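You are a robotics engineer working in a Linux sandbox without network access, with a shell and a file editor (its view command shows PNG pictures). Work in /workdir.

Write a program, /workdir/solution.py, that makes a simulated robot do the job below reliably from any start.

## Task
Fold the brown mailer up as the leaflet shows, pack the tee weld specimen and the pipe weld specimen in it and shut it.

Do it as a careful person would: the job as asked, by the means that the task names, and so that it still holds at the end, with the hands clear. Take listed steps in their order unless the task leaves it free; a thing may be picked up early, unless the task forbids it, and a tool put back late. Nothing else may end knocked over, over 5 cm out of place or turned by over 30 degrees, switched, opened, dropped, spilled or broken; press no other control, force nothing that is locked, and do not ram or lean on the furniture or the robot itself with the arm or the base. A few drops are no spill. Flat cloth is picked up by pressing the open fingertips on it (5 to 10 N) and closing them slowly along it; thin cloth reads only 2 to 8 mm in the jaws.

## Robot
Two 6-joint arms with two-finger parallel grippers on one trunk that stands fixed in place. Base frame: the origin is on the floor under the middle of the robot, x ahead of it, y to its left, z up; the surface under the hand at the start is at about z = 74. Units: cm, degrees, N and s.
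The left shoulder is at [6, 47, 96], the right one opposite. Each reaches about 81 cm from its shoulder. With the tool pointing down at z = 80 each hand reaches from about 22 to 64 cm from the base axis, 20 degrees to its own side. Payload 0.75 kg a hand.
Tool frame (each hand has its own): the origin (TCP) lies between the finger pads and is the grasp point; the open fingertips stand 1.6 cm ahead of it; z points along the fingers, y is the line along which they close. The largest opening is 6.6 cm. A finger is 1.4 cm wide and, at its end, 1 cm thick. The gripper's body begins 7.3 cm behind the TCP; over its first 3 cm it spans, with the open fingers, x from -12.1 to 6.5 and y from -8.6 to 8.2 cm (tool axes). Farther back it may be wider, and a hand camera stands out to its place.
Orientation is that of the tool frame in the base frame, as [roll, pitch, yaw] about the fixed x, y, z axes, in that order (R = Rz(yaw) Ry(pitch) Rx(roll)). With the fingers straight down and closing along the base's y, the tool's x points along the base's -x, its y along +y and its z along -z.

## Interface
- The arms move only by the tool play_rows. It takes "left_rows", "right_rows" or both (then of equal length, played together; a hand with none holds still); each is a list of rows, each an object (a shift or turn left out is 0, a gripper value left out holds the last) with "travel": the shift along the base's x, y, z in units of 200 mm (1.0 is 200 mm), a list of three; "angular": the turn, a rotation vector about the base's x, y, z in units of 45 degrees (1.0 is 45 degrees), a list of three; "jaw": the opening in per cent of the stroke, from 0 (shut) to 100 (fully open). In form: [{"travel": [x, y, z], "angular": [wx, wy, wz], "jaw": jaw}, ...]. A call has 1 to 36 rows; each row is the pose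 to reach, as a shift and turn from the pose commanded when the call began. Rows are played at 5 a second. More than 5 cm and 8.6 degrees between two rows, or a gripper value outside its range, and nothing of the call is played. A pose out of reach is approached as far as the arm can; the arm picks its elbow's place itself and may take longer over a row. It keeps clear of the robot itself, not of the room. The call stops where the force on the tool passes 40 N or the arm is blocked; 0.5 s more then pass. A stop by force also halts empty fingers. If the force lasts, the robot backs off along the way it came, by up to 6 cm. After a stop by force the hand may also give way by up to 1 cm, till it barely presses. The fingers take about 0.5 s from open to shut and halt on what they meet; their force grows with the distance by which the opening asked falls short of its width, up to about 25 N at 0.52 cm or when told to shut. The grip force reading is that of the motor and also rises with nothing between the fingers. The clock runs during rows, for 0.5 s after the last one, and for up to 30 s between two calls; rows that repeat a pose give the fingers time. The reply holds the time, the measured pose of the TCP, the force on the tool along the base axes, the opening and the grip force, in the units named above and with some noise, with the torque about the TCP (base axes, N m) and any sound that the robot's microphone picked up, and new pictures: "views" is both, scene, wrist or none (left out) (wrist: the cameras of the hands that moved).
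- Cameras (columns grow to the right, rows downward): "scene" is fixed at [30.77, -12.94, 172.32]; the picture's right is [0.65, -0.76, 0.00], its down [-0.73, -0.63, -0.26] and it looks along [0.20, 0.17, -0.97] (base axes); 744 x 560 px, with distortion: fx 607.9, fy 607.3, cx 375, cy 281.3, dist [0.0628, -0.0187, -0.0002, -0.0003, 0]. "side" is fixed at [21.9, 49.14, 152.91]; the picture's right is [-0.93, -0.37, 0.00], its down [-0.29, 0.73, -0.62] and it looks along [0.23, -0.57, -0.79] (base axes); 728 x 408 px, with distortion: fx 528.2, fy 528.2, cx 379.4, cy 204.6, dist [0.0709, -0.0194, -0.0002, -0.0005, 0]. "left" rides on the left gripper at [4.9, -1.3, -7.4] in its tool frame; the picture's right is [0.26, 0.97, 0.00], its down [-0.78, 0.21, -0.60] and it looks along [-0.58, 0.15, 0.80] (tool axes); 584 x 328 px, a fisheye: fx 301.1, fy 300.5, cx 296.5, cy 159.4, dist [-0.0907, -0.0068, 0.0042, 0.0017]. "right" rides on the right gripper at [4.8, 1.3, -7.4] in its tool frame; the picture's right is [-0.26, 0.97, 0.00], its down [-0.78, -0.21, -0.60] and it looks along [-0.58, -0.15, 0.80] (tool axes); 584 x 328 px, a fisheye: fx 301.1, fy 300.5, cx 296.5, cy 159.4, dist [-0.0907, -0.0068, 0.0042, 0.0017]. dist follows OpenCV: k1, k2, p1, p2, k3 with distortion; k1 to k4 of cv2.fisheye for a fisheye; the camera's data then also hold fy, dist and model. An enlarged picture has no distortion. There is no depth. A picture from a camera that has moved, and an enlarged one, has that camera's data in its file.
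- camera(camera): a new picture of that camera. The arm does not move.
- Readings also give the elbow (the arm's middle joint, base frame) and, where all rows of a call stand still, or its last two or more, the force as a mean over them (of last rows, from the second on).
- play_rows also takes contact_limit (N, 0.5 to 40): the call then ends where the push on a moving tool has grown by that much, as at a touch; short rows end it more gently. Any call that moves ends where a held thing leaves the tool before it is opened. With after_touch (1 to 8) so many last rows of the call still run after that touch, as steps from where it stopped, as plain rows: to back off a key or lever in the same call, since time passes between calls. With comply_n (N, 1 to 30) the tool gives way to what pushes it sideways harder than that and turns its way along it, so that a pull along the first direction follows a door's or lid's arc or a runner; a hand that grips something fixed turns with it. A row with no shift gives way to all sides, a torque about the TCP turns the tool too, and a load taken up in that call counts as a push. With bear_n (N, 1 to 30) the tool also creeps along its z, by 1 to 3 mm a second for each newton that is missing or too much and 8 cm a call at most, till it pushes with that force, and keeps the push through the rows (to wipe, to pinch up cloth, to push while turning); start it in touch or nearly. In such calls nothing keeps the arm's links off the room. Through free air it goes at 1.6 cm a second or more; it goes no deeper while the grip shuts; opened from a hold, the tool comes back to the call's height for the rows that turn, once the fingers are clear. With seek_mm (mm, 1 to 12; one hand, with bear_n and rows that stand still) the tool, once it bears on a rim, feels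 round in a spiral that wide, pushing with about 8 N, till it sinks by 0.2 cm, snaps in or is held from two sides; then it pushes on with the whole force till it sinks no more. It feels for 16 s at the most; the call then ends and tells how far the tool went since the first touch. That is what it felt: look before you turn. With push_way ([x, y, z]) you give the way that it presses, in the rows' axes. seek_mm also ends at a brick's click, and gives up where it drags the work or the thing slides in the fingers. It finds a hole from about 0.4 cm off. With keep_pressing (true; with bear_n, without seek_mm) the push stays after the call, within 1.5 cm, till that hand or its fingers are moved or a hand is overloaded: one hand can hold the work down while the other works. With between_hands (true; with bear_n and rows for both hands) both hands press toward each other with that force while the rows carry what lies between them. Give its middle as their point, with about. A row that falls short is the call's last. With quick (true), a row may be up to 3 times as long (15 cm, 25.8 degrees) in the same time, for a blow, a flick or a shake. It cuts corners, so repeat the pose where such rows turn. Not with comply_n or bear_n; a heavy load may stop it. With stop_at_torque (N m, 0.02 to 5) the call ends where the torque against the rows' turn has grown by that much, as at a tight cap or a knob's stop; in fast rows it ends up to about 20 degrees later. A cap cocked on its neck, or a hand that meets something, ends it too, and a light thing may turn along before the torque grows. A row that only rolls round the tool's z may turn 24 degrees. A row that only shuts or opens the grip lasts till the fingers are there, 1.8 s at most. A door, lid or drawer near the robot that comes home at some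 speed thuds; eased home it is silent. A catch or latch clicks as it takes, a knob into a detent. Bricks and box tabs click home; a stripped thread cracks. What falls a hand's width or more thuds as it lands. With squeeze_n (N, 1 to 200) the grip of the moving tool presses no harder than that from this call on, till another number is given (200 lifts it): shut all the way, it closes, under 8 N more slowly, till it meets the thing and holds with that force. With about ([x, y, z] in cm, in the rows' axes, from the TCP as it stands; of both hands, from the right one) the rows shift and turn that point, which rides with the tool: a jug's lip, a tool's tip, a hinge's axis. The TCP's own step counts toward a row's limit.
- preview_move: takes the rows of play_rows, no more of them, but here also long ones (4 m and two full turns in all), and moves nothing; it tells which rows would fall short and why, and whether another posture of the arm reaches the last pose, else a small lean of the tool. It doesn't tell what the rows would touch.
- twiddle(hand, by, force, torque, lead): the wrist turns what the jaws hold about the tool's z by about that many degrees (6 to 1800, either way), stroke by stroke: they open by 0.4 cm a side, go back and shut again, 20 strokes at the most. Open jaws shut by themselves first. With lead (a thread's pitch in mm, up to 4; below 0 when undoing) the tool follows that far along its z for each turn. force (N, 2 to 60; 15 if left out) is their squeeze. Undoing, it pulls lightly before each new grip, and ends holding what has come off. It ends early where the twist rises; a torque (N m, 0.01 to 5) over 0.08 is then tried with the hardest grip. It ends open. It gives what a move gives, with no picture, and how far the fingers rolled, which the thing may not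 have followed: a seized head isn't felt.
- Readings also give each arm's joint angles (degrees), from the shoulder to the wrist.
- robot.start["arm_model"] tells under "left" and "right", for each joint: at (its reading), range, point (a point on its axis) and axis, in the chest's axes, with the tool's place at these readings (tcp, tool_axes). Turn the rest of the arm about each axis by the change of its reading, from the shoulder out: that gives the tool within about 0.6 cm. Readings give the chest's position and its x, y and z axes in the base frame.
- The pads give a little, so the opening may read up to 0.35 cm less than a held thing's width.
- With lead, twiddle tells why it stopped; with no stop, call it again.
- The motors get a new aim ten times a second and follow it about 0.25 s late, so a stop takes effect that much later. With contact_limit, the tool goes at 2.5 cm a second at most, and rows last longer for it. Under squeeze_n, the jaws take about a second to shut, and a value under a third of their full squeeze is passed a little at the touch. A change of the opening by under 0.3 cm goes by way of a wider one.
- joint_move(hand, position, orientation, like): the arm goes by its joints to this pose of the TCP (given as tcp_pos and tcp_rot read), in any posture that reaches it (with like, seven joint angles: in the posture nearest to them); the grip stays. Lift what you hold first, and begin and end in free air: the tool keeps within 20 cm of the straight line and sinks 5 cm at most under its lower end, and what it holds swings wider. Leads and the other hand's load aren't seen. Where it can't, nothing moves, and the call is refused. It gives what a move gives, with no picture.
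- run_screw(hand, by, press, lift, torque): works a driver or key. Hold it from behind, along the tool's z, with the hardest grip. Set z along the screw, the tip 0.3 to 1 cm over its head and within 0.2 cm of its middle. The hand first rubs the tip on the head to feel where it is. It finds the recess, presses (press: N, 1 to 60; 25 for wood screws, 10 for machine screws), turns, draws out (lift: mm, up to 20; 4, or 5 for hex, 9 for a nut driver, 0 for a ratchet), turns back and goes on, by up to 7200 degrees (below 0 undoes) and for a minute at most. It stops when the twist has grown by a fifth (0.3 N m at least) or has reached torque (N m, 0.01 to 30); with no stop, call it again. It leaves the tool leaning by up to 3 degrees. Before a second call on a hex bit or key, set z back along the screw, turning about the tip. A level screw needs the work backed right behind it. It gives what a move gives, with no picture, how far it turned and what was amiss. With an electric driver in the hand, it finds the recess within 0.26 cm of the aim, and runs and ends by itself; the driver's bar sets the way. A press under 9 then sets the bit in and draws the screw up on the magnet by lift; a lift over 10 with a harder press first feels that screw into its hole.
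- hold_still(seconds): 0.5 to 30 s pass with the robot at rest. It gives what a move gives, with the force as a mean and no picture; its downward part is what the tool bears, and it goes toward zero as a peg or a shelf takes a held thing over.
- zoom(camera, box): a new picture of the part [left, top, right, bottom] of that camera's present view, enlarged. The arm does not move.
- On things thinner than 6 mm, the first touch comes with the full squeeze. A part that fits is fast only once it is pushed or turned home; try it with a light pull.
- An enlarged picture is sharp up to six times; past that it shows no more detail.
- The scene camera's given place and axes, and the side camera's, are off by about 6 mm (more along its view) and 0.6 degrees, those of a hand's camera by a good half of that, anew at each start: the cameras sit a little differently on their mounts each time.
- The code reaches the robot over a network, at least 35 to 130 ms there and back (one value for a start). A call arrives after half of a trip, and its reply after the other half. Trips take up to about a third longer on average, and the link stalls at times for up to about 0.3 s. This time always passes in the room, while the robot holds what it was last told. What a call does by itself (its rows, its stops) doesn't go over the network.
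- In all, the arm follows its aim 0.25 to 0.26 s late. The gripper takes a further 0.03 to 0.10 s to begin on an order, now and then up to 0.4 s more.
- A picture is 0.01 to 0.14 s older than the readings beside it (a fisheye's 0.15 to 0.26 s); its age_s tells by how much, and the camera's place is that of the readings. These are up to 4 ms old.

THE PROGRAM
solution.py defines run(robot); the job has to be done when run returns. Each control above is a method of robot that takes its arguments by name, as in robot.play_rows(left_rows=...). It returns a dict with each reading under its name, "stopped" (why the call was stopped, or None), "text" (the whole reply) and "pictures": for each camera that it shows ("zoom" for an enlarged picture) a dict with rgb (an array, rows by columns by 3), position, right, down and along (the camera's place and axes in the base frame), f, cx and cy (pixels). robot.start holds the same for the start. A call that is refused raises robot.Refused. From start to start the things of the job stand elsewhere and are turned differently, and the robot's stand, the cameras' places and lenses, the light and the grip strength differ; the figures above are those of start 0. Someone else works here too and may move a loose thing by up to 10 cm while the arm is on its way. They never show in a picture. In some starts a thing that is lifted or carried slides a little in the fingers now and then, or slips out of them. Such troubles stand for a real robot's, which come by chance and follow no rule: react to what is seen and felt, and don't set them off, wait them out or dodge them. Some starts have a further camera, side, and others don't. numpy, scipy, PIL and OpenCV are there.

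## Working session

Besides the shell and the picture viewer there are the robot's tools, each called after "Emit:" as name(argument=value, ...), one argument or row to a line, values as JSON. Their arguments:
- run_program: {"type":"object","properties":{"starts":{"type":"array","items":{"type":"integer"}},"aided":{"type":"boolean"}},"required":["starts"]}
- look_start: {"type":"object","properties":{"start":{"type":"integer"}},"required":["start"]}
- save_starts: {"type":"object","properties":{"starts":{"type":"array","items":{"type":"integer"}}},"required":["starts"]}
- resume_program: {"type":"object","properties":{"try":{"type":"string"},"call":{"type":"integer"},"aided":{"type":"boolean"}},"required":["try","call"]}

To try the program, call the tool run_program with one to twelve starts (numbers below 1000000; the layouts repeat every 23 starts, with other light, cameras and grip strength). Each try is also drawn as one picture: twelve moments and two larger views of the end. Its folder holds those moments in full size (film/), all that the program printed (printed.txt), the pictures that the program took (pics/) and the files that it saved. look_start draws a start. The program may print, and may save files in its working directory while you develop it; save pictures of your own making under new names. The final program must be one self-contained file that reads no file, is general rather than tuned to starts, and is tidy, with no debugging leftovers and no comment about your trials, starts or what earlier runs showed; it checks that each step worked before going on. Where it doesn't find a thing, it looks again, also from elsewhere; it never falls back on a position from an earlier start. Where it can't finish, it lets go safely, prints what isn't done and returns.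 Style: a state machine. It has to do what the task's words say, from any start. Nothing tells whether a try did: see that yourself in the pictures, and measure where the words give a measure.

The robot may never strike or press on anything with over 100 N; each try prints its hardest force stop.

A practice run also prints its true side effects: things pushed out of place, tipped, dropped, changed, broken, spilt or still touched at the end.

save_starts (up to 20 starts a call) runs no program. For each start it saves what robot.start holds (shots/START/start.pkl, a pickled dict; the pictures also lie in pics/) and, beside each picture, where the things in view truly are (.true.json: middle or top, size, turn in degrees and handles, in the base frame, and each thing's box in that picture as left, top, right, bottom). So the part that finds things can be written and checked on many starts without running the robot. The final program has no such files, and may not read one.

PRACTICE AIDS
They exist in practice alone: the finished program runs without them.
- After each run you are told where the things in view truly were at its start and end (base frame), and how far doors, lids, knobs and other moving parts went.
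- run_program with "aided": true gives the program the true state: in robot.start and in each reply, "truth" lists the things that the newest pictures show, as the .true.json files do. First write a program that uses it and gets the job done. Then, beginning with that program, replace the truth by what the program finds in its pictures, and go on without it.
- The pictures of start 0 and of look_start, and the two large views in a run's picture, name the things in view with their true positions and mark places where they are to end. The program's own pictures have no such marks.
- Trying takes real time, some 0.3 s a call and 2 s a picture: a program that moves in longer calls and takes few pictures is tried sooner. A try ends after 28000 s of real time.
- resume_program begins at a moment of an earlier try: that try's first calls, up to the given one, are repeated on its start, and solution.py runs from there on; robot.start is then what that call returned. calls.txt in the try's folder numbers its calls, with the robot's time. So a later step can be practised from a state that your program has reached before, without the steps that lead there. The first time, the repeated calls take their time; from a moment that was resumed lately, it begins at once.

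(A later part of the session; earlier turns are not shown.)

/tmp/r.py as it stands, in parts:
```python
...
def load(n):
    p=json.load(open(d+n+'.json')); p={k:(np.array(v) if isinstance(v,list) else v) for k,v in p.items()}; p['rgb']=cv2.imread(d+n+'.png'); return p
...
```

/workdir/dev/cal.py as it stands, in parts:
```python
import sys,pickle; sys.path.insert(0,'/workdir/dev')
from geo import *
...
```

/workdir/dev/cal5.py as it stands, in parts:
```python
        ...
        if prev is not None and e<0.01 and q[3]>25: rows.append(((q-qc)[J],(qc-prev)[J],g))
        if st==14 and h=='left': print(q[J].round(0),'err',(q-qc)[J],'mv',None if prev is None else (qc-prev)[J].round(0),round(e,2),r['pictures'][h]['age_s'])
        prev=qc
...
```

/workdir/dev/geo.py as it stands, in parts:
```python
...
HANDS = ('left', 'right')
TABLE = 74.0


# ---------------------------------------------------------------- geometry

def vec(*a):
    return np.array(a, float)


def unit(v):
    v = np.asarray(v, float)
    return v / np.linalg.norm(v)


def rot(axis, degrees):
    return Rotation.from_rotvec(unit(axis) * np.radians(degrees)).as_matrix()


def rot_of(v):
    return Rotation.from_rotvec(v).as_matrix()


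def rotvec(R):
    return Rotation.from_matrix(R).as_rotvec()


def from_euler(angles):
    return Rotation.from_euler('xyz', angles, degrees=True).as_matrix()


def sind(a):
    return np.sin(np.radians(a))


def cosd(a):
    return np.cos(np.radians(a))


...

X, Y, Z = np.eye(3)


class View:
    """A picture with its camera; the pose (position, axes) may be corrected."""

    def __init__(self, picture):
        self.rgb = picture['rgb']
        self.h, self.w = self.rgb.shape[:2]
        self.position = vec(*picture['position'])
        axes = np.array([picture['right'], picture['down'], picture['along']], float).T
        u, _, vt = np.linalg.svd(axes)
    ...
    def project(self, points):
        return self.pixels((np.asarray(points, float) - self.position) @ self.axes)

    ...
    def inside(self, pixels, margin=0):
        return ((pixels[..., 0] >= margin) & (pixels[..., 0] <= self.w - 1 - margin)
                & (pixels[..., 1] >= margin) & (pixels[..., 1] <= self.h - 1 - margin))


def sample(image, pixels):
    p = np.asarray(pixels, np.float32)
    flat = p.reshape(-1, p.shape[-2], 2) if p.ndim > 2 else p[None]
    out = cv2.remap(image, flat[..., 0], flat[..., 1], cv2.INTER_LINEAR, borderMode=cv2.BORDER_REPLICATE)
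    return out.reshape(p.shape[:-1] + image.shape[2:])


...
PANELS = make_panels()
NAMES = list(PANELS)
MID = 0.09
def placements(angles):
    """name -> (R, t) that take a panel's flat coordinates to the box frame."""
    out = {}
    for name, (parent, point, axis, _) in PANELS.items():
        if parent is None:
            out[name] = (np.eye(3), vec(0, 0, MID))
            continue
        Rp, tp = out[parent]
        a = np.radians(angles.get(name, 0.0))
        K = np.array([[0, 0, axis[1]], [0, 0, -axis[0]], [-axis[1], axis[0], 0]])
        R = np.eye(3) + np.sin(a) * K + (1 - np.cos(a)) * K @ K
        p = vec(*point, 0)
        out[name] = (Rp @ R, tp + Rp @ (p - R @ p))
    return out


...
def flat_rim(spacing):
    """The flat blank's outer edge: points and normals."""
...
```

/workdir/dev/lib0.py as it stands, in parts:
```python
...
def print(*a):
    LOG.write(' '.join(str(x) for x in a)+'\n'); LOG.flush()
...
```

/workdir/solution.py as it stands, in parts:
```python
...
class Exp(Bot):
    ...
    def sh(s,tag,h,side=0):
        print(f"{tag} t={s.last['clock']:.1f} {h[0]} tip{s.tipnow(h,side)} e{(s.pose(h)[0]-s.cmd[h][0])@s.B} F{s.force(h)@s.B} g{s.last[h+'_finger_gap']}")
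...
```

```bash
cd /workdir && cat > dev/lay.py <<'E'
import sys,pickle,json; sys.path.insert(0,'/workdir/dev')
from geo import *
ims=[]
P,N=flat_rim(0.5)
for st in range(23):
    s=pickle.load(open(f'shots/{st}/start.pkl','rb')); v=View(s['pictures']['scene'])
    k=3.0; xs=np.arange(95,10,-1/k); ys=np.arange(52,-52,-1/k)
    G=np.stack(np.broadcast_arrays(xs[:,None],ys[None],74.),-1)
    px=v.project(G); im=sample(v.rgb,px)[:,:,::-1].copy(); im[~v.inside(px)]=0
    W=vec(37,0,74)+P@rot(Z,-90).T
    for p in W: cv2.circle(im,(int((52-p[1])*k),int((95-p[0])*k)),0,(0,0,255),-1)
    for x in (20,30,40,50,60,70,80): cv2.putText(im,str(x),(0,int((95-x)*k)+4),0,0.35,(255,0,0),1)
    cv2.putText(im,str(st),(25,14),0,0.55,(0,0,255),2); ims.append(im)
ims.append(ims[0]*0)
cv2.imwrite('w/a.png',np.vstack([np.hstack(ims[i:i+6]) for i in range(0,24,6)]))
E
python3 dev/lay.py; cat shots/8/pics/000_scene.true.json | python3 -c "
import json,sys
d=json.load(sys.stdin)
for t in (d if isinstance(d,list) else d.get('things',d)): print(t if 'wall' not in t['name'] and 'ear' not in t['name'] else t['name'])" | cut -c1-330
```

```text
{'name': 'brown mailer', 'centre': [38.0, -0.8, 74.1], 'size': [18.6, 10.3, 0.3], 'yaw': -160.0, 'tilt': 0, 'foot_top_z': [74.0, 74.3], 'box': [371, 285, 482, 349]}
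{'name': 'tee weld specimen', 'centre': [40.0, -31.9, 74.8], 'size': [5.0, 4.2, 1.6], 'yaw': 20.0, 'tilt': 0, 'foot_top_z': [74.0, 75.6], 'box': [442, 149, 460, 173]}
{'name': 'brown mailer inside', 'top': [38.1, -1.2, 74.3], 'size': [14.2, 7.6], 'yaw': -160.0}
{'name': 'pipe weld specimen', 'centre': [69.5, 18.9, 74.8], 'size': [4.2, 4.2, 1.6], 'yaw': 9.0, 'tilt': 0, 'foot_top_z': [74.0, 75.6], 'box': [206, 361, 232, 387]}
{'name': 'short square tube offcut', 'centre': [62.2, 87.7, 106.1], 'size': [4.0, 4.0, 6.0], 'yaw': 135.0, 'tilt': 0, 'foot_top_z': [103.1, 109.1]}
{'name': 'medium square tube offcut', 'centre': [60.1, 95.5, 107.1], 'size': [4.0, 4.0, 8.0], 'yaw': 127.0, 'tilt': 0, 'foot_top_z': [103.1, 111.1]}
{'name': 'brown mailer right lid wing', 'centre': [33.6, -19.4, 74.1], 'handles': [[32.0, -21.1, 74.1]], 'moves': 'turns', 'axis': [-0.34, 0.94, 0.0], 'pivot': [35.6, -18.5, 74.1], 'now': 0.0, 'shut_open': [90.0, 0.0], 'box': [460, 209, 490, 253]}
{'name': 'brown mailer lid', 'centre': [43.4, -15.9, 74.1], 'moves': 'turns', 'axis': [-0.94, -0.34, 0.0], 'pivot': [41.7, -11.2, 74.1], 'now': -0.0, 'shut_open': [90.0, 0.0], 'box': [371, 205, 466, 261]}
{'name': 'brown mailer tuck flap', 'centre': [45.9, -23.1, 74.1], 'handles': [[46.5, -24.8, 74.1]], 'moves': 'turns', 'axis': [-0.94, -0.34, 0.0], 'pivot': [45.0, -20.6, 74.1], 'now': -0.0, 'shut_open': [90.0, 0.0], 'box': [373, 181, 457, 211]}
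brown mailer right back ear
brown mailer back wall
{'name': 'brown mailer left lid wing', 'centre': [53.1, -12.5, 74.1], 'handles': [[55.4, -12.7, 74.1]], 'moves': 'turns', 'axis': [0.34, -0.94, 0.0], 'pivot': [51.0, -13.0, 74.1], 'now': 0.0, 'shut_open': [90.0, 0.0], 'box': [346, 214, 375, 260]}
brown mailer right outer wall
brown mailer right wall top
brown mailer right inner wall
brown mailer left back ear
```

View /workdir/w/a.png

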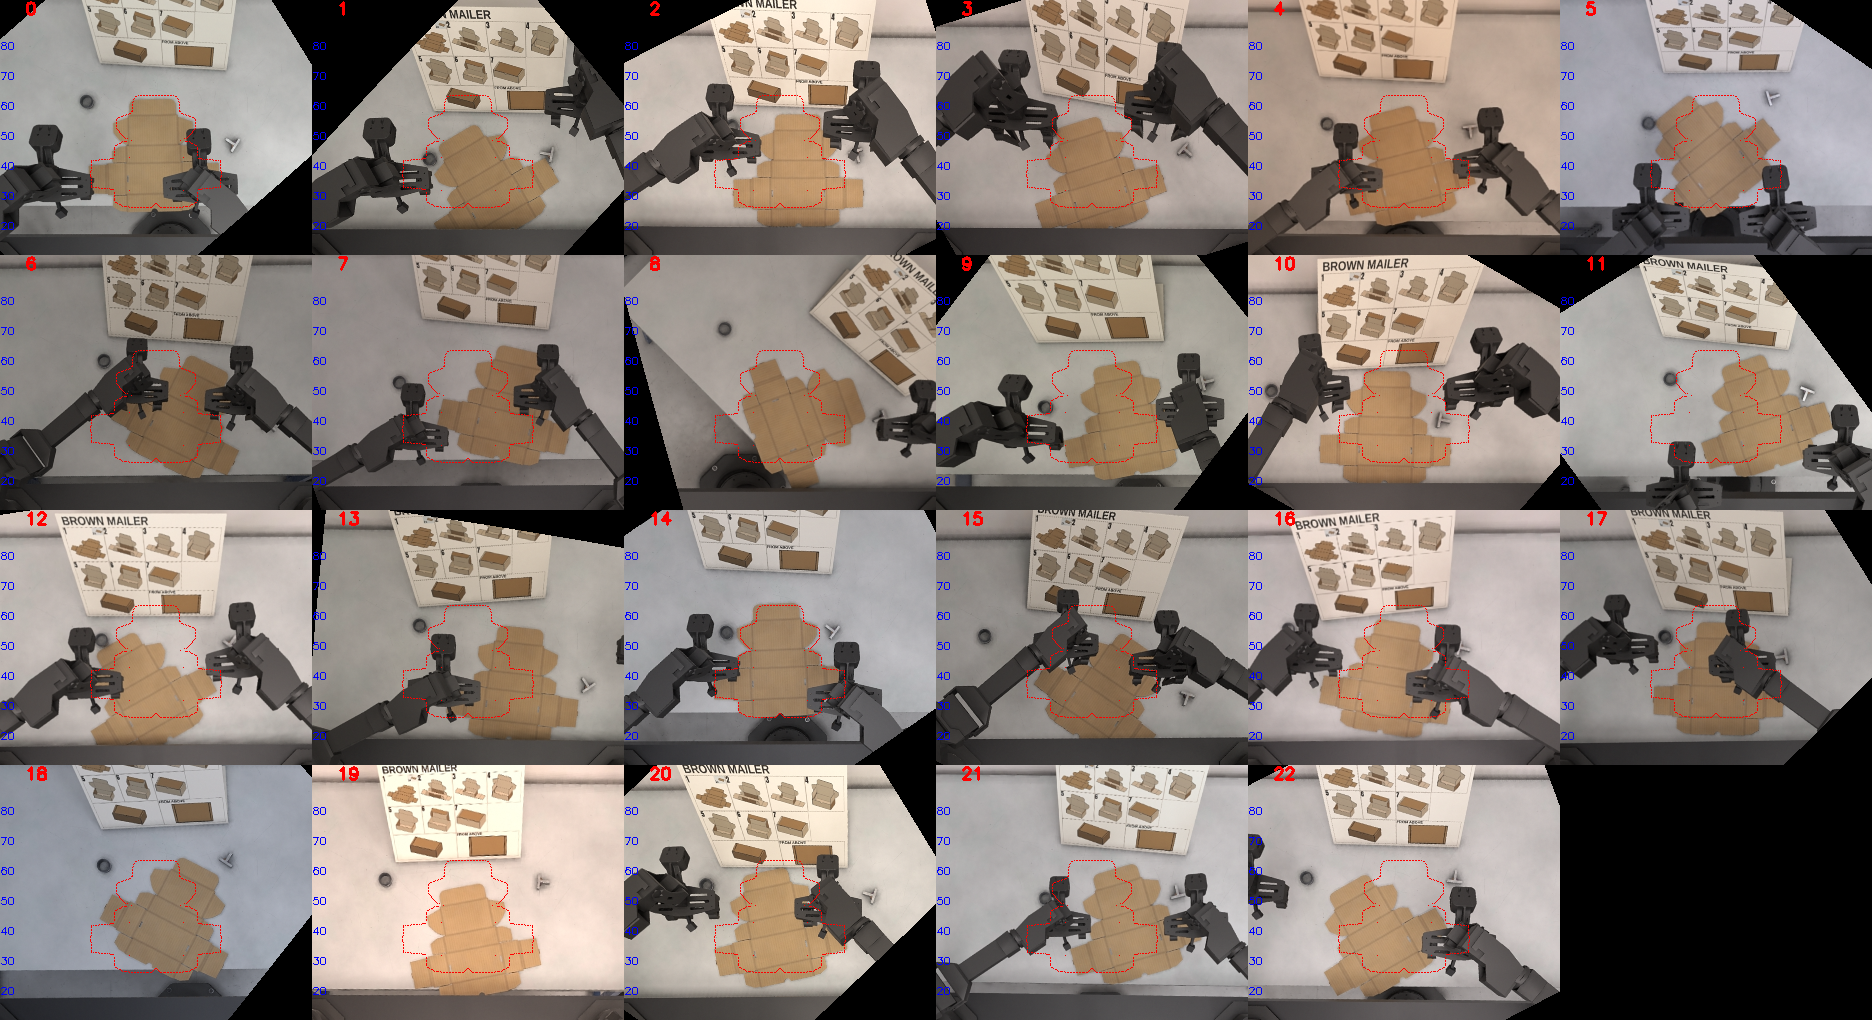

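```bash
cd /workdir
python3 - <<'E'
s=open('/workdir/dev/geo.py').read()
s=s.replace('''def rot(axis, degrees):
    return Rotation.from_rotvec(unit(axis) * np.radians(degrees)).as_matrix()
''','''def rot(axis, degrees):
    """Rotation about a unit axis."""
    x, y, z = axis
    K = np.array([[0, -z, y], [z, 0, -x], [-y, x, 0]])
    a = np.radians(degrees)
    return EYE + np.sin(a) * K + (1 - np.cos(a)) * (K @ K)
''').replace('''TABLE = 74.0
''','''TABLE = 74.0
EYE = np.eye(3)
X, Y, Z = EYE
''').replace('''X, Y, Z = np.eye(3)


class View''','''class View''').replace('''        a = np.radians(angles.get(name, 0.0))
        K = np.array([[0, 0, axis[1]], [0, 0, -axis[0]], [-axis[1], axis[0], 0]])
        R = np.eye(3) + np.sin(a) * K + (1 - np.cos(a)) * K @ K
''','''        R = rot(axis, angles.get(name, 0.0))
''').replace("(np.eye(3), vec(0, 0, MID))","(EYE, vec(0, 0, MID))")
open('/workdir/dev/geo.py','w').write(s)
E
cat > dev/arm.py <<'E'


# ---------------------------------------------------------------- arms
# A hand's pose is (tip, R): the point between the fingers' ends and the tool's axes, both as they truly are.

JOINTS = [0, 1, 3, 4, 5, 6]
TIP = 1.6
STROKE = 6.6


class Trouble(Exception):
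    """A step could not be carried out as planned."""


class Arm:
    """Kinematics of one arm, with the errors of its readings and of its servos."""

    def __init__(self, name, start):
        self.name = name
        self.side = 1 if name == 'left' else -1
        model = start['arm_model'][name]
        origin, axes = vec(*start['chest position']), np.array(start['chest axes'], float).T
        self.axes = np.array([unit(axes @ model['axis'][j]) for j in JOINTS])
        self.points = np.array([origin + axes @ model['point'][j] for j in JOINTS])
        self.q0 = vec(*model['at'])[JOINTS]
        self.low, self.high = np.array(model['range'], float)[JOINTS].T
        u, _, vt = np.linalg.svd(axes @ np.array(model['tool_axes'], float).T)
        self.R0 = u @ vt
        self.tip0 = origin + axes @ model['tcp'] + TIP * self.R0[:, 2]
        self.offset = np.zeros(6)                   # true minus read joint angles
        self.mount = np.zeros(6)                    # error of the hand camera's place, tool axes
        self.lift = 0.0                             # error of the tip's height, as felt on the table
        self.friction = vec(0, 0, 0, 0, 0, 0)       # how far each joint stays behind its order
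        self.sag = vec(0, 0, 0, 0, 0, 0)            # how far it gives way per N m of weight
        self.way = np.zeros(6)
        self.trim = np.zeros(6)
        self.jaw = STROKE
        self.take(start)
        self.order = self.read
        self.rest_here()

    def take(self, reply):
        R = from_euler(reply[self.name + '_tcp_rot'])
        self.read = (vec(*reply[self.name + '_tcp_pos']) + TIP * R[:, 2], R)
        self.q = vec(*reply[self.name + '_joint angles'])[JOINTS]
        self.gap = reply[self.name + '_finger_gap']

    def rest_here(self):
        self.aim_q = self.q + self.offset
        self.aim = self.pose()

    def chain(self, q):
        """Tip, tool axes, and each joint's axis and a point on it."""
        R, t = EYE, np.zeros(3)
        axes, points = np.empty((6, 3)), np.empty((6, 3))
        for j in range(6):
            axes[j], points[j] = R @ self.axes[j], R @ self.points[j] + t
            R = R @ rot(self.axes[j], q[j] - self.q0[j])
            t = points[j] - R @ self.points[j]
        return R @ self.tip0 + t, R @ self.R0, axes, points

    def correction(self, q, offset):
        """The rigid move (R, t) that takes a read place of the hand to the true one."""
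        p0, R0 = self.chain(q)[:2]
        p1, R1 = self.chain(q + offset)[:2]
        D = R1 @ R0.T
        return D, p1 - D @ p0

    def pose(self):
        D, t = self.correction(self.q, self.offset)
        return D @ self.read[0] + t + self.lift * Z, D @ self.read[1]

    def solve(self, tip, R, seed=None, margin=1.0):
        """True joint angles for a pose, or None where it is out of reach."""
        q = (self.aim_q if seed is None else seed).copy()
        for _ in range(40):
            p, Rq, axes, points = self.chain(q)
            error = np.r_[tip - self.lift * Z - p, 15 * rotvec(R @ Rq.T)]
            if np.abs(error).max() < 0.003:
                read = q - self.offset
                ok = np.all(read > self.low + margin) and np.all(read < self.high - margin) and read[2] > 20
                return q if ok else None
            J = np.r_[np.cross(axes, p - points).T, 15 * axes.T]
            step = np.degrees(np.linalg.solve(J.T @ J + 0.05 * np.eye(6), J.T @ error))
            q += step * min(1, 20 / np.abs(step).max())
        return None

    def weight(self, q):
        """Rough torque of the arm's own weight about each joint, N m."""
        p, R, axes, points = self.chain(q)
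        masses = ((0.8, (points[1] + points[2]) / 2, 1), (0.45, (points[2] + points[3]) / 2, 2),
                  (0.4, (points[3] + points[4]) / 2, 3), (0.7, p + R @ vec(-1, 0, -11.6), 5))
        torque = np.zeros(6)
        for m, centre, last in masses:
            n = last + 1
            torque[:n] += (axes[:n] * np.cross(centre - points[:n], -0.098 * m * Z)).sum(1)
        return torque

    def order_for(self, q, way):
        """The pose to command so that the joints truly come to rest at q."""
        return self.chain(q - self.offset - self.sag * self.weight(q) + self.friction * way + self.trim)[:2]


def between(a, b, f):
    """The waypoint (tip, R, jaw) that lies the fraction f from a to b."""
    return a[0] + (b[0] - a[0]) * f, rot_of(rotvec(b[1] @ a[1].T) * f) @ a[1], a[2] + (b[2] - a[2]) * f


class Body:
    """Both arms and the cameras."""

    def __init__(self, robot):
        self.robot = robot
        self.reply = robot.start
        self.arms = {h: Arm(h, robot.start) for h in HANDS}
        self.left, self.right = self.arms['left'], self.arms['right']

    def take(self, reply):
        self.reply = reply
        for arm in self.arms.values():
            arm.take(reply)
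        return reply

    def jump(self, arm, tip, R):
        """Go by the joints to a pose in free air; this also fixes the commanded pose anew."""
        like = vec(55, 20, 75, 0, 85, 55)
        q = arm.solve(tip, R, like)
        if q is None:
            raise Trouble('the %s hand cannot reach its place' % arm.name)
        arm.trim[:] = 0
        arm.way = np.sign(q - arm.aim_q)
        p, Ro = arm.order_for(q, arm.way)
        self.take(self.robot.joint_move(
            hand=arm.name, position=(p - TIP * Ro[:, 2]).tolist(), like=np.insert(q, 2, 0).tolist(),
            orientation=Rotation.from_matrix(Ro).as_euler('xyz', degrees=True).tolist()))
        arm.order, arm.aim, arm.aim_q = (p, Ro), (tip, R), q
        if self.reply['stopped']:
            arm.order = arm.read
            arm.rest_here()
            raise Trouble('the %s arm was stopped on its way' % arm.name)

    def move(self, paths, speed=15.0, hold=0, **options):
        """Lead hands through waypoints (tip, R, jaw); None keeps the last value. paths: arm -> waypoints."""
        keys = {}
        for arm, path in paths.items():
            keys[arm] = [(*arm.aim, arm.jaw)]
            for point in path:
                keys[arm].append(tuple(old if new is None else new for new, old in zip(point, keys[arm][-1])))
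        legs = max(len(k) for k in keys.values())
        poses = {arm: [] for arm in keys}
        for i in range(1, legs):
            ends = {arm: (k[min(i - 1, len(k) - 1)], k[min(i, len(k) - 1)]) for arm, k in keys.items()}
            need = 1
            for a, b in ends.values():
                turn = np.degrees(np.linalg.norm(rotvec(b[1] @ a[1].T)))
                need = max(need, np.linalg.norm(b[0] - a[0]) / min(speed / 5, 3.2), turn / min(speed / 2, 6.0),
                           abs(b[2] - a[2]) / (speed / 4))
            n = int(np.ceil(need - 1e-6))
            for arm, (a, b) in ends.items():
                poses[arm] += [between(a, b, (k + 1) / n) for k in range(n)]
        steps = {}
        for arm, row in poses.items():
            q, way, turned, steps[arm] = arm.aim_q, arm.way, arm.aim_q, []
            for tip, R, jaw in row + row[-1:] * hold:
                q = arm.solve(tip, R, q)
                if q is None:
                    raise Trouble('the %s hand cannot reach %s' % (arm.name, np.round(tip, 1)))
                moved = np.abs(q - turned) > 0.05
                way, turned = np.where(moved, np.sign(q - turned), way), np.where(moved, q, turned)
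                steps[arm].append((arm.order_for(q, way), jaw, (tip, R), q, way))
        return self.play(steps, **options)

    def play(self, steps, **options):
        count = len(next(iter(steps.values())))
        size = int(np.ceil(count / np.ceil(count / 36)))
        for i in range(0, count, size):
            rows = {}
            for arm, part in steps.items():
                p0, R0 = arm.order
                rows[arm.name + '_rows'] = [
                    dict(travel=((p - TIP * R[:, 2] - p0 + TIP * R0[:, 2]) / 20).tolist(),
                         angular=(np.degrees(rotvec(R @ R0.T)) / 45).tolist(),
                         jaw=float(np.clip(100 * jaw / STROKE, 0, 100))) for (p, R), jaw, *_ in part[i:i + size]]
            reply = self.take(self.robot.play_rows(**rows, **options))
            for arm, part in steps.items():
                arm.order, arm.jaw, arm.aim, arm.aim_q, arm.way = part[i:i + size][-1]
            if reply['stopped'] or 'out of reach' in reply['text']:
                for arm in steps:
                    arm.rest_here()
                    arm.order = arm.read if reply['stopped'] else arm.order_for(arm.aim_q, arm.way)
                raise Trouble(reply['stopped'] or 'a pose was out of reach')
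        return self.reply

    def go(self, arm, *path, **options):
        return self.move({arm: [tuple(p) + (None,) * (3 - len(p)) for p in path]}, **options)

    def wait(self, seconds=0.5):
        self.take(self.robot.hold_still(seconds=seconds))

    def picture(self, camera):
        return self.take(self.robot.camera(camera=camera))['pictures'][camera]
E
cat > dev/see.py <<'E'


# ---------------------------------------------------------------- seeing the flat blank

def colours(view):
    """Adds to a view how brown and how bright each pixel is, the table being white."""
    image = cv2.GaussianBlur(view.rgb.astype(np.float32), (0, 0), 0.7)
    small = image[::4, ::4].reshape(-1, 3)
    small = small[(small.max(1) < 252) & (small.min(1) > 20)]
    blue = small[:, 2]
    white = np.median(small[blue >= np.percentile(blue, 88)], 0)
    image = image / white
    view.light = image.mean(2)
    view.brown = (image[..., 0] - image[..., 2]) / (image[..., 0] + image[..., 2] + 0.25)
    card = view.brown[view.brown > 0.1]
    view.brown /= np.median(card) if len(card) > 300 else 0.22
    return view


class Box:
    """The mailer's place on the table and the angle of each crease."""

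    def __init__(self, x, y, yaw, angles=None):
        self.x, self.y, self.yaw = x, y, yaw
        self.angles = dict.fromkeys(NAMES[1:], 0.0) if angles is None else dict(angles)

    def copy(self):
        return Box(self.x, self.y, self.yaw, self.angles)

    @property
    def R(self):
        return rot(Z, self.yaw)

    @property
    def origin(self):
        return vec(self.x, self.y, TABLE)

    def world(self, *p):
        return self.origin + np.asarray(p[0] if len(p) == 1 else p, float) @ self.R.T

    def local(self, p):
        return (p - self.origin) @ self.R


def table_grid(step, x=(0, 90), y=(-60, 60)):
    xs, ys = np.arange(*x, step), np.arange(*y, step)
    return np.stack(np.broadcast_arrays(xs[:, None], ys[None], TABLE), -1)


def find_blank(view, yaws=range(-180, 180, 3)):
    """The flat blank's best place in a view, and the share of it that was seen."""
    step, half = 0.6, 48
    grid = table_grid(step, (-10, 95), (-65, 65))
    pixels = view.project(grid)
    seen = view.inside(pixels) & ((grid - view.position) @ view.axes[:, 2] > 1)
    card = (seen & (sample(view.brown, pixels) > 0.55)).astype(np.float32)
    table = (seen & (card == 0) & (sample(view.light, pixels) > 0.55)).astype(np.float32)
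    best = (-np.inf, None)
    for yaw in yaws:
        shape = np.zeros((2 * half + 1,) * 2, np.uint8)
        for panel in PANELS.values():
            corners = np.array(panel[3]) @ rot(Z, yaw)[:2, :2].T / step + half
            cv2.fillPoly(shape, [np.round(corners[:, ::-1] * 8).astype(np.int32)], 1, shift=3)
        ring = (cv2.dilate(shape, np.ones((7, 7), np.uint8)) - shape).astype(np.float32)
        shape = shape.astype(np.float32)
        score = (cv2.matchTemplate(card, shape - ring, cv2.TM_CCORR) - cv2.matchTemplate(table, shape, cv2.TM_CCORR))
        i, j = np.unravel_index(score.argmax(), score.shape)
        best = max(best, (score[i, j] / shape.sum(), (*grid[i + half, j + half, :2], yaw)))
    return Box(*best[1]), best[0]


RIM = flat_rim(0.45)


def image_normals(view, points, tangents, outward):
    pixels = view.project(points)
    t = view.project(points + 0.1 * tangents) - pixels
    n = np.c_[t[:, 1], -t[:, 0]] / np.maximum(np.linalg.norm(t, axis=1), 1e-6)[:, None]
    flip = ((view.project(points + 0.1 * outward) - pixels) * n).sum(1) < 0
    return pixels, np.where(flip[:, None], -n, n)


def find_rim(view, pixels, normals, reach):
    """Along each normal, the step from card to table: its distance and whether it is clear."""
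    s = np.arange(-reach - 4, reach + 4.01, 0.5)
    line = pixels[:, None] + s[None, :, None] * normals[:, None]
    brown = sample(view.brown, line)
    card = np.clip(brown, 0, 1)
    table = np.clip((sample(view.light, line) - 0.4) / 0.2, 0, 1) * (1 - card)

    def mean(a, lo, hi):
        c = np.cumsum(np.pad(a, ((0, 0), (1, 0))), 1)
        i = np.arange(8, len(s) - 8)
        return (c[:, i + hi] - c[:, i + lo]) / (hi - lo)

    clear = np.minimum(mean(card, -8, -3), mean(table, 3, 8))
    score = clear + 0.5 * (mean(card, -3, 0) - mean(card, 1, 4)) - 0.1 * np.abs(s[8:-8]) / reach
    i = score.argmax(1)
    window = np.take_along_axis(brown, (i + 8)[:, None] + np.arange(-5, 6), 1)
    share = np.clip((window - window[:, -1:]) / np.maximum(window[:, :1] - window[:, -1:], 1e-3), 0, 1)
    ok = (clear[np.arange(len(i)), i] > 0.55) & view.inside(pixels, 5)
    return s[8:-8][i] + 0.5 * (share.sum(1) - 5.5), ok


def pixel_slopes(view, points, normals):
    """Pixels along each normal per cm that the point moves along x, y and z."""
    here = view.project(points)
    return np.stack([((view.project(points + 0.01 * e) - here) * normals).sum(1) * 100 for e in EYE], 1)


def locate_camera(view, box, reaches=(24, 16, 10, 6, 4, 3, 3)):
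    """Moves the view's camera so that the flat blank fits; returns what that tells (information matrix)."""
    points, outward = box.world(RIM[0] + 0.1 * Z), RIM[1] @ box.R.T
    tangents = np.cross(Z, outward)
    for reach in reaches:
        pixels, normals = image_normals(view, points, tangents, outward)
        distance, ok = find_rim(view, pixels, normals, reach)
        if ok.sum() < 50:
            return None
        slopes = pixel_slopes(view, points[ok], normals[ok])
        J = -np.c_[slopes, np.cross(points[ok] - view.position, slopes)]
        span = np.linalg.norm(view.position - box.origin)
        damping = np.diag([1, 1, 1, span ** 2, span ** 2, span ** 2]) * (reach / span) ** 2
        step, scale = np.zeros(6), max(0.5, reach / 4)
        for _ in range(6):
            w = 1 / (1 + ((distance[ok] - J @ step) / scale) ** 2)
            information = J.T @ (w[:, None] * J)
            step = np.linalg.solve(information + damping, J.T @ (w * distance[ok]))
        view.position, view.axes = view.position + step[:3], rot_of(step[3:]) @ view.axes
    view.misfit = np.median(np.abs(distance[ok] - J @ step))
    view.count = ok.sum()
    return information / 2.0 ** 2 if view.misfit < 0.6 else None
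E
cat > dev/t_find.py <<'E'
import pickle,time
exec(''.join(open(f'/workdir/dev/{n}.py').read() for n in ('geo','arm','see')))
np.set_printoptions(precision=2,suppress=True,linewidth=190)
import json
for st in range(40):
    s=pickle.load(open(f'shots/{st}/start.pkl','rb')); t0=time.time(); v=colours(View(s['pictures']['scene']))
    t=[t for t in json.load(open(f'shots/{st}/pics/000_scene.true.json')) if t['name']=='brown mailer'][0]
    b,q=find_blank(v); p0=v.position.copy(); I=locate_camera(v,b,(6,4,3,3))
    print(st,vec(b.x,b.y,b.yaw)-[*t['centre'][:2],t['yaw']],round(q,2),I is not None,getattr(v,'count',0),round(getattr(v,'misfit',9),2),round(time.time()-t0,2),end=' | ' if st%2==0 else '\n')
E
python3 dev/t_find.py
```

```text
Traceback (most recent call last):
  File "/workdir/dev/t_find.py", line 7, in <module>
    t=[t for t in json.load(open(f'shots/{st}/pics/000_scene.true.json')) if t['name']=='brown mailer'][0]
                                                                             ~^^^^^^^^
TypeError: string indices must be integers, not 'str'
```

```bash
cd /workdir && sed -i "s/true.json')) if/true.json'))['things'] if/" dev/t_find.py && python3 dev/t_find.py
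```

```text
0 [-0.2  0.7 -1. ] 0.76 True 222 0.09 0.51 | 1 [ 0.6 -0.2  0. ] 0.82 True 262 0.08 0.36
2 [ 0.8  0.6 -1. ] 0.9 True 266 0.08 0.44 | 3 [-0.4  0.7  0. ] 0.88 True 294 0.07 0.37
4 [-0.2  0.2  0. ] 0.79 True 262 0.09 0.36 | 5 [-0.4  0.4  1. ] 0.89 True 276 0.12 0.35
6 [ 0.4 -1.  -1. ] 0.81 True 236 0.07 0.47 | 7 [0.4 0.9 1. ] 0.82 True 272 0.1 0.46
8 [-0.  -0.6  1. ] 0.92 True 285 0.07 0.52 | 9 [-0.1  1.6  0. ] 0.84 True 265 0.1 0.38
10 [ 0.1 -0.8  1. ] 0.9 True 295 0.07 0.46 | 11 [-0.3 -1.6  0. ] 0.89 True 328 0.16 0.39
12 [-0.9  0.2  1. ] 0.84 True 243 0.06 0.33 | 13 [ 1.1 -0.2  0. ] 0.86 True 251 0.09 0.31
14 [0.9 0.6 1. ] 0.84 True 215 0.12 0.35 | 15 [-1.  -0.7  2. ] 0.76 True 194 0.07 0.36
16 [ 0.7 -0.   1. ] 0.8 True 306 0.07 0.33 | 17 [-0.6 -2.3  2. ] 0.67 True 263 0.07 0.31
18 [0.4 2.1 1. ] 0.94 True 319 0.07 0.31 | 19 [-2.   1.7  1. ] 0.86 True 293 0.07 0.31
20 [0.4 0.4 1. ] 0.86 True 295 0.07 0.47 | 21 [ 0.5 -1.7  1. ] 0.8 True 299 0.06 0.33
22 [-0.7 -1.2  0. ] 0.86 True 301 0.08 0.38 | 23 [-0.8 -1.7 -1. ] 0.76 True 238 0.1 0.44
24 [0.6 0.4 0. ] 0.85 True 263 0.1 0.38 | 25 [ 0.8 -0.  -1. ] 0.91 True 282 0.08 0.41
26 [-2.2  0.7  0. ] 0.82 True 288 0.07 0.32 | 27 [-0.2 -0.4  0. ] 0.91 True 349 0.1 0.29
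28 [-0.4 -0.8  1. ] 0.91 True 335 0.08 0.47 | 29 [ 0.4 -0.4 -1. ] 0.91 True 353 0.08 0.42
30 [-0.8  0.3  1. ] 0.85 True 326 0.07 0.32 | 31 [ 0.6 -1.2  1. ] 0.93 True 298 0.07 0.46
32 [-0.1  0.4  0. ] 0.82 True 290 0.06 0.42 | 33 [0.1 0.4 1. ] 0.89 True 280 0.09 0.44
34 [ 0.3 -1.6  0. ] 0.81 True 279 0.08 0.44 | 35 [-0.9  0.2  1. ] 0.84 True 200 0.05 0.42
36 [ 1.1 -1.4  0. ] 0.89 True 284 0.07 0.44 | 37 [0.3 0.6 1. ] 0.91 True 345 0.08 0.44
38 [ 1.4 -1.3  2. ] 0.85 True 250 0.07 0.43 | 39 [-1.1  1.8 -2. ] 0.81 True 271 0.07 0.43
```

```bash
cd /workdir && cat > dev/cali.py <<'E'


# ---------------------------------------------------------------- calibration of the arms on the flat blank

DOWN = np.diag([-1.0, 1.0, -1.0])


def tool(spin, tilt=0.0, toward=0.0):
    """Tool axes: the gripper's overhang points to the azimuth spin, the fingers lean by tilt toward an azimuth."""
    return rot(vec(sind(toward), -cosd(toward), 0), tilt) @ rot(Z, spin) @ DOWN


class Shot:
    """A hand camera's picture together with the arm's readings."""

    def __init__(self, arm, picture):
        self.arm, self.q, self.R = arm, arm.q.copy(), arm.read[1]
        self.view = colours(View(picture))
        self.read = (self.view.position.copy(), self.view.axes.copy())
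        self.view.position, self.view.axes = self.camera(arm.offset, arm.mount)

    def camera(self, offset, mount):
        D, t = self.arm.correction(self.q, offset)
        position = self.read[0] + self.R @ mount[:3]
        return D @ position + t, D @ rot_of(self.R @ np.radians(mount[3:])) @ self.read[1]

    def measure(self, box, search):
        """Finds where the camera truly was against the flat blank."""
        view = self.view
        if search:
            seen, share = find_blank(view, box.yaw + np.arange(-9, 10, 3))
            if share < 0.15 or np.linalg.norm(seen.origin - box.origin) > 9:
                return False
            D = box.R @ seen.R.T
            view.position, view.axes = box.origin + D @ (view.position - seen.origin), D @ view.axes
        information = locate_camera(view, box)
        if information is None:
            return False
        _, _, axes, points = self.arm.chain(self.q)
        play = np.r_[np.cross(axes, view.position - points).T, axes.T] * np.radians([.08, .08, .1, .2, .2, .25])
        spread = np.linalg.inv(information + 1e-3 * np.eye(6)) + play @ play.T
        self.whiten = np.linalg.inv(np.linalg.cholesky(spread))
        self.against = (box.local(view.position), box.R.T @ view.axes)
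        return True

    def misfit(self, offset, mount, box):
        position, axes = self.camera(offset, mount)
        return self.whiten @ np.r_[box.world(self.against[0]) - position, rotvec(box.R @ self.against[1] @ axes.T)]


def fit_arms(arms, groups):
    """Fits joint offsets, camera mounts and the blank's places to the shots. groups: [(box, shots)]."""
    spread = np.array(([1.0, 1.5, 1.5, 2.0, 2.5, 2.5] + [0.3] * 3 + [0.3] * 3) * 2 + [5, 5, 5] * len(groups))
    start = np.concatenate([np.r_[a.offset, a.mount] for a in arms] + [[b.x, b.y, b.yaw] for b, _ in groups])
    prior = np.r_[np.zeros(24), start[24:]]

    def residuals(x):
        out = [(x - prior) / spread]
        for g, (_, shots) in enumerate(groups):
            box = Box(*x[24 + 3 * g:27 + 3 * g])
            for shot in shots:
                i = 12 * arms.index(shot.arm)
                r = shot.misfit(x[i:i + 6], x[i + 6:i + 12], box)
                out.append(r / (1 + r @ r / 25) ** 0.25)
        return np.concatenate(out)

    fit = least_squares(residuals, start, x_scale=spread, ftol=1e-4, max_nfev=25)
    for i, arm in enumerate(arms):
        arm.offset, arm.mount = fit.x[12 * i:12 * i + 6], fit.x[12 * i + 6:12 * i + 12]
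        arm.aim = arm.chain(arm.aim_q)[:2]
    for g, (box, _) in enumerate(groups):
        box.x, box.y, box.yaw = fit.x[24 + 3 * g:27 + 3 * g]
    return fit
E
cat > dev/dbg.py <<'E'


import pickle, traceback
np.set_printoptions(precision=2, suppress=True, linewidth=190)
LOG = open('log.txt', 'w')
_print = print
def log(*a):
    LOG.write(' '.join(str(x) for x in a) + '\n'); LOG.flush()
SHORT = {'front wall': 'front', 'back wall': 'back', 'lid': 'lid', 'tuck flap': 'tuck'}
for _n, _s in (('right', 'R'), ('left', 'L')):
    SHORT.update({_n + ' front ear': 'fear' + _s, _n + ' back ear': 'bear' + _s, _n + ' lid wing': 'wing' + _s,
                  _n + ' outer wall': 'outer' + _s, _n + ' wall top': 'top' + _s, _n + ' inner wall': 'inner' + _s})
def truth(reply):
    out = {}
    for t in reply.get('truth', []):
        n = t['name'].replace('brown mailer', '').strip()
        if t['name'] == 'brown mailer': out['box'] = (*t['centre'], t['yaw'], t['tilt'])
        elif n in SHORT and 'now' in t: out[SHORT[n]] = t['now']
        elif 'specimen' in n: out[n.split()[0]] = (*t['centre'], t['yaw'], t['tilt'])
    return out
def tstr(reply):
    t = truth(reply)
    return str(t.get('box')) + ' ' + ' '.join('%s=%.0f' % (k, t[k]) for k in NAMES if k in t and abs(t[k]) > 1.5)
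E
cat > dev/e4.py <<'E'
def run(robot):
    b=Body(robot); LAG=[]; SH=[]
    try:
        park={a:(vec(30,38*a.side,92),tool(0),6.6) for a in b.arms.values()}
        for a in b.arms.values(): b.jump(a,*park[a][:2])
        v=colours(View(b.picture('scene'))); box,q=find_blank(v); log('box',box.x,box.y,box.yaw,q,tstr(b.reply))
        rng=np.random.default_rng(0)
        for a in (b.left,b.right):
            s=a.side; n=0
            for spin,tilt,tow,hgt in ((0,0,0,27),(-45,10,-50,24),(-80,25,-90,22),(-165,15,-70,24),(-120,5,-90,24),(0,35,-90,22),(70,15,-70,24),(0,20,-10,20),(20,0,0,18),(-30,40,-120,20),(-90,0,0,22),(0,10,-90,22)):
                R=tool(spin*s,tilt,tow*s); d=R@unit((-0.58,0.15*s,0.8))
                tip=box.world(-4*s,3,0)-d*hgt/max(-d[2],0.6)-R@vec(4.9,0,-9)
                tip[0]=np.clip(tip[0],28,42); tip[2]=max(tip[2],82)
                while a.solve(tip,R,vec(55,20,75,0,85,55),5) is None and tip[1]*s<40: tip[1]+=2*s
                try: b.go(a,(tip,R))
                except Trouble as e: log('TROUBLE',a.name,spin,tilt,e,b.reply['text'][-400:]); b.jump(a,*park[a][:2]); continue
                q1=a.q.copy(); b.wait(0.5); q2=a.q.copy()
                pic=b.picture(a.name); sh=Shot(a,pic); ok=sh.measure(box,n<3)
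                LAG.append((a.name,a.solve(*a.order),a.q.copy(),a.way.copy(),a.weight(a.q),q1,q2))
                if ok:
                    sh.view.rgb=sh.view.light=sh.view.brown=None; SH.append(sh); n+=1
                log(a.name,spin,tilt,tip,ok,getattr(sh.view,'count',0),round(getattr(sh.view,'misfit',9),2),a.q)
            b.go(a,park[a])
    except Exception: log(traceback.format_exc())
    pickle.dump((LAG,[(s.arm.name,{k:v for k,v in s.__dict__.items() if k not in('arm','view')}) for s in SH],(box.x,box.y,box.yaw),{k:v for k,v in robot.start.items() if k!='pictures'}),open('data.pkl','wb'))
E
cat > dev/mk.sh <<'E'
#!/bin/bash
# mk.sh parts... -> solution.py
cd /workdir; out=""; for n in "$@"; do out="$out dev/$n.py"; done; cat $out > solution.py; python3 -c "import ast;ast.parse(open('solution.py').read())"
E
chmod +x dev/mk.sh; dev/mk.sh geo arm see cali dbg e4
```

```text
(no output)
```

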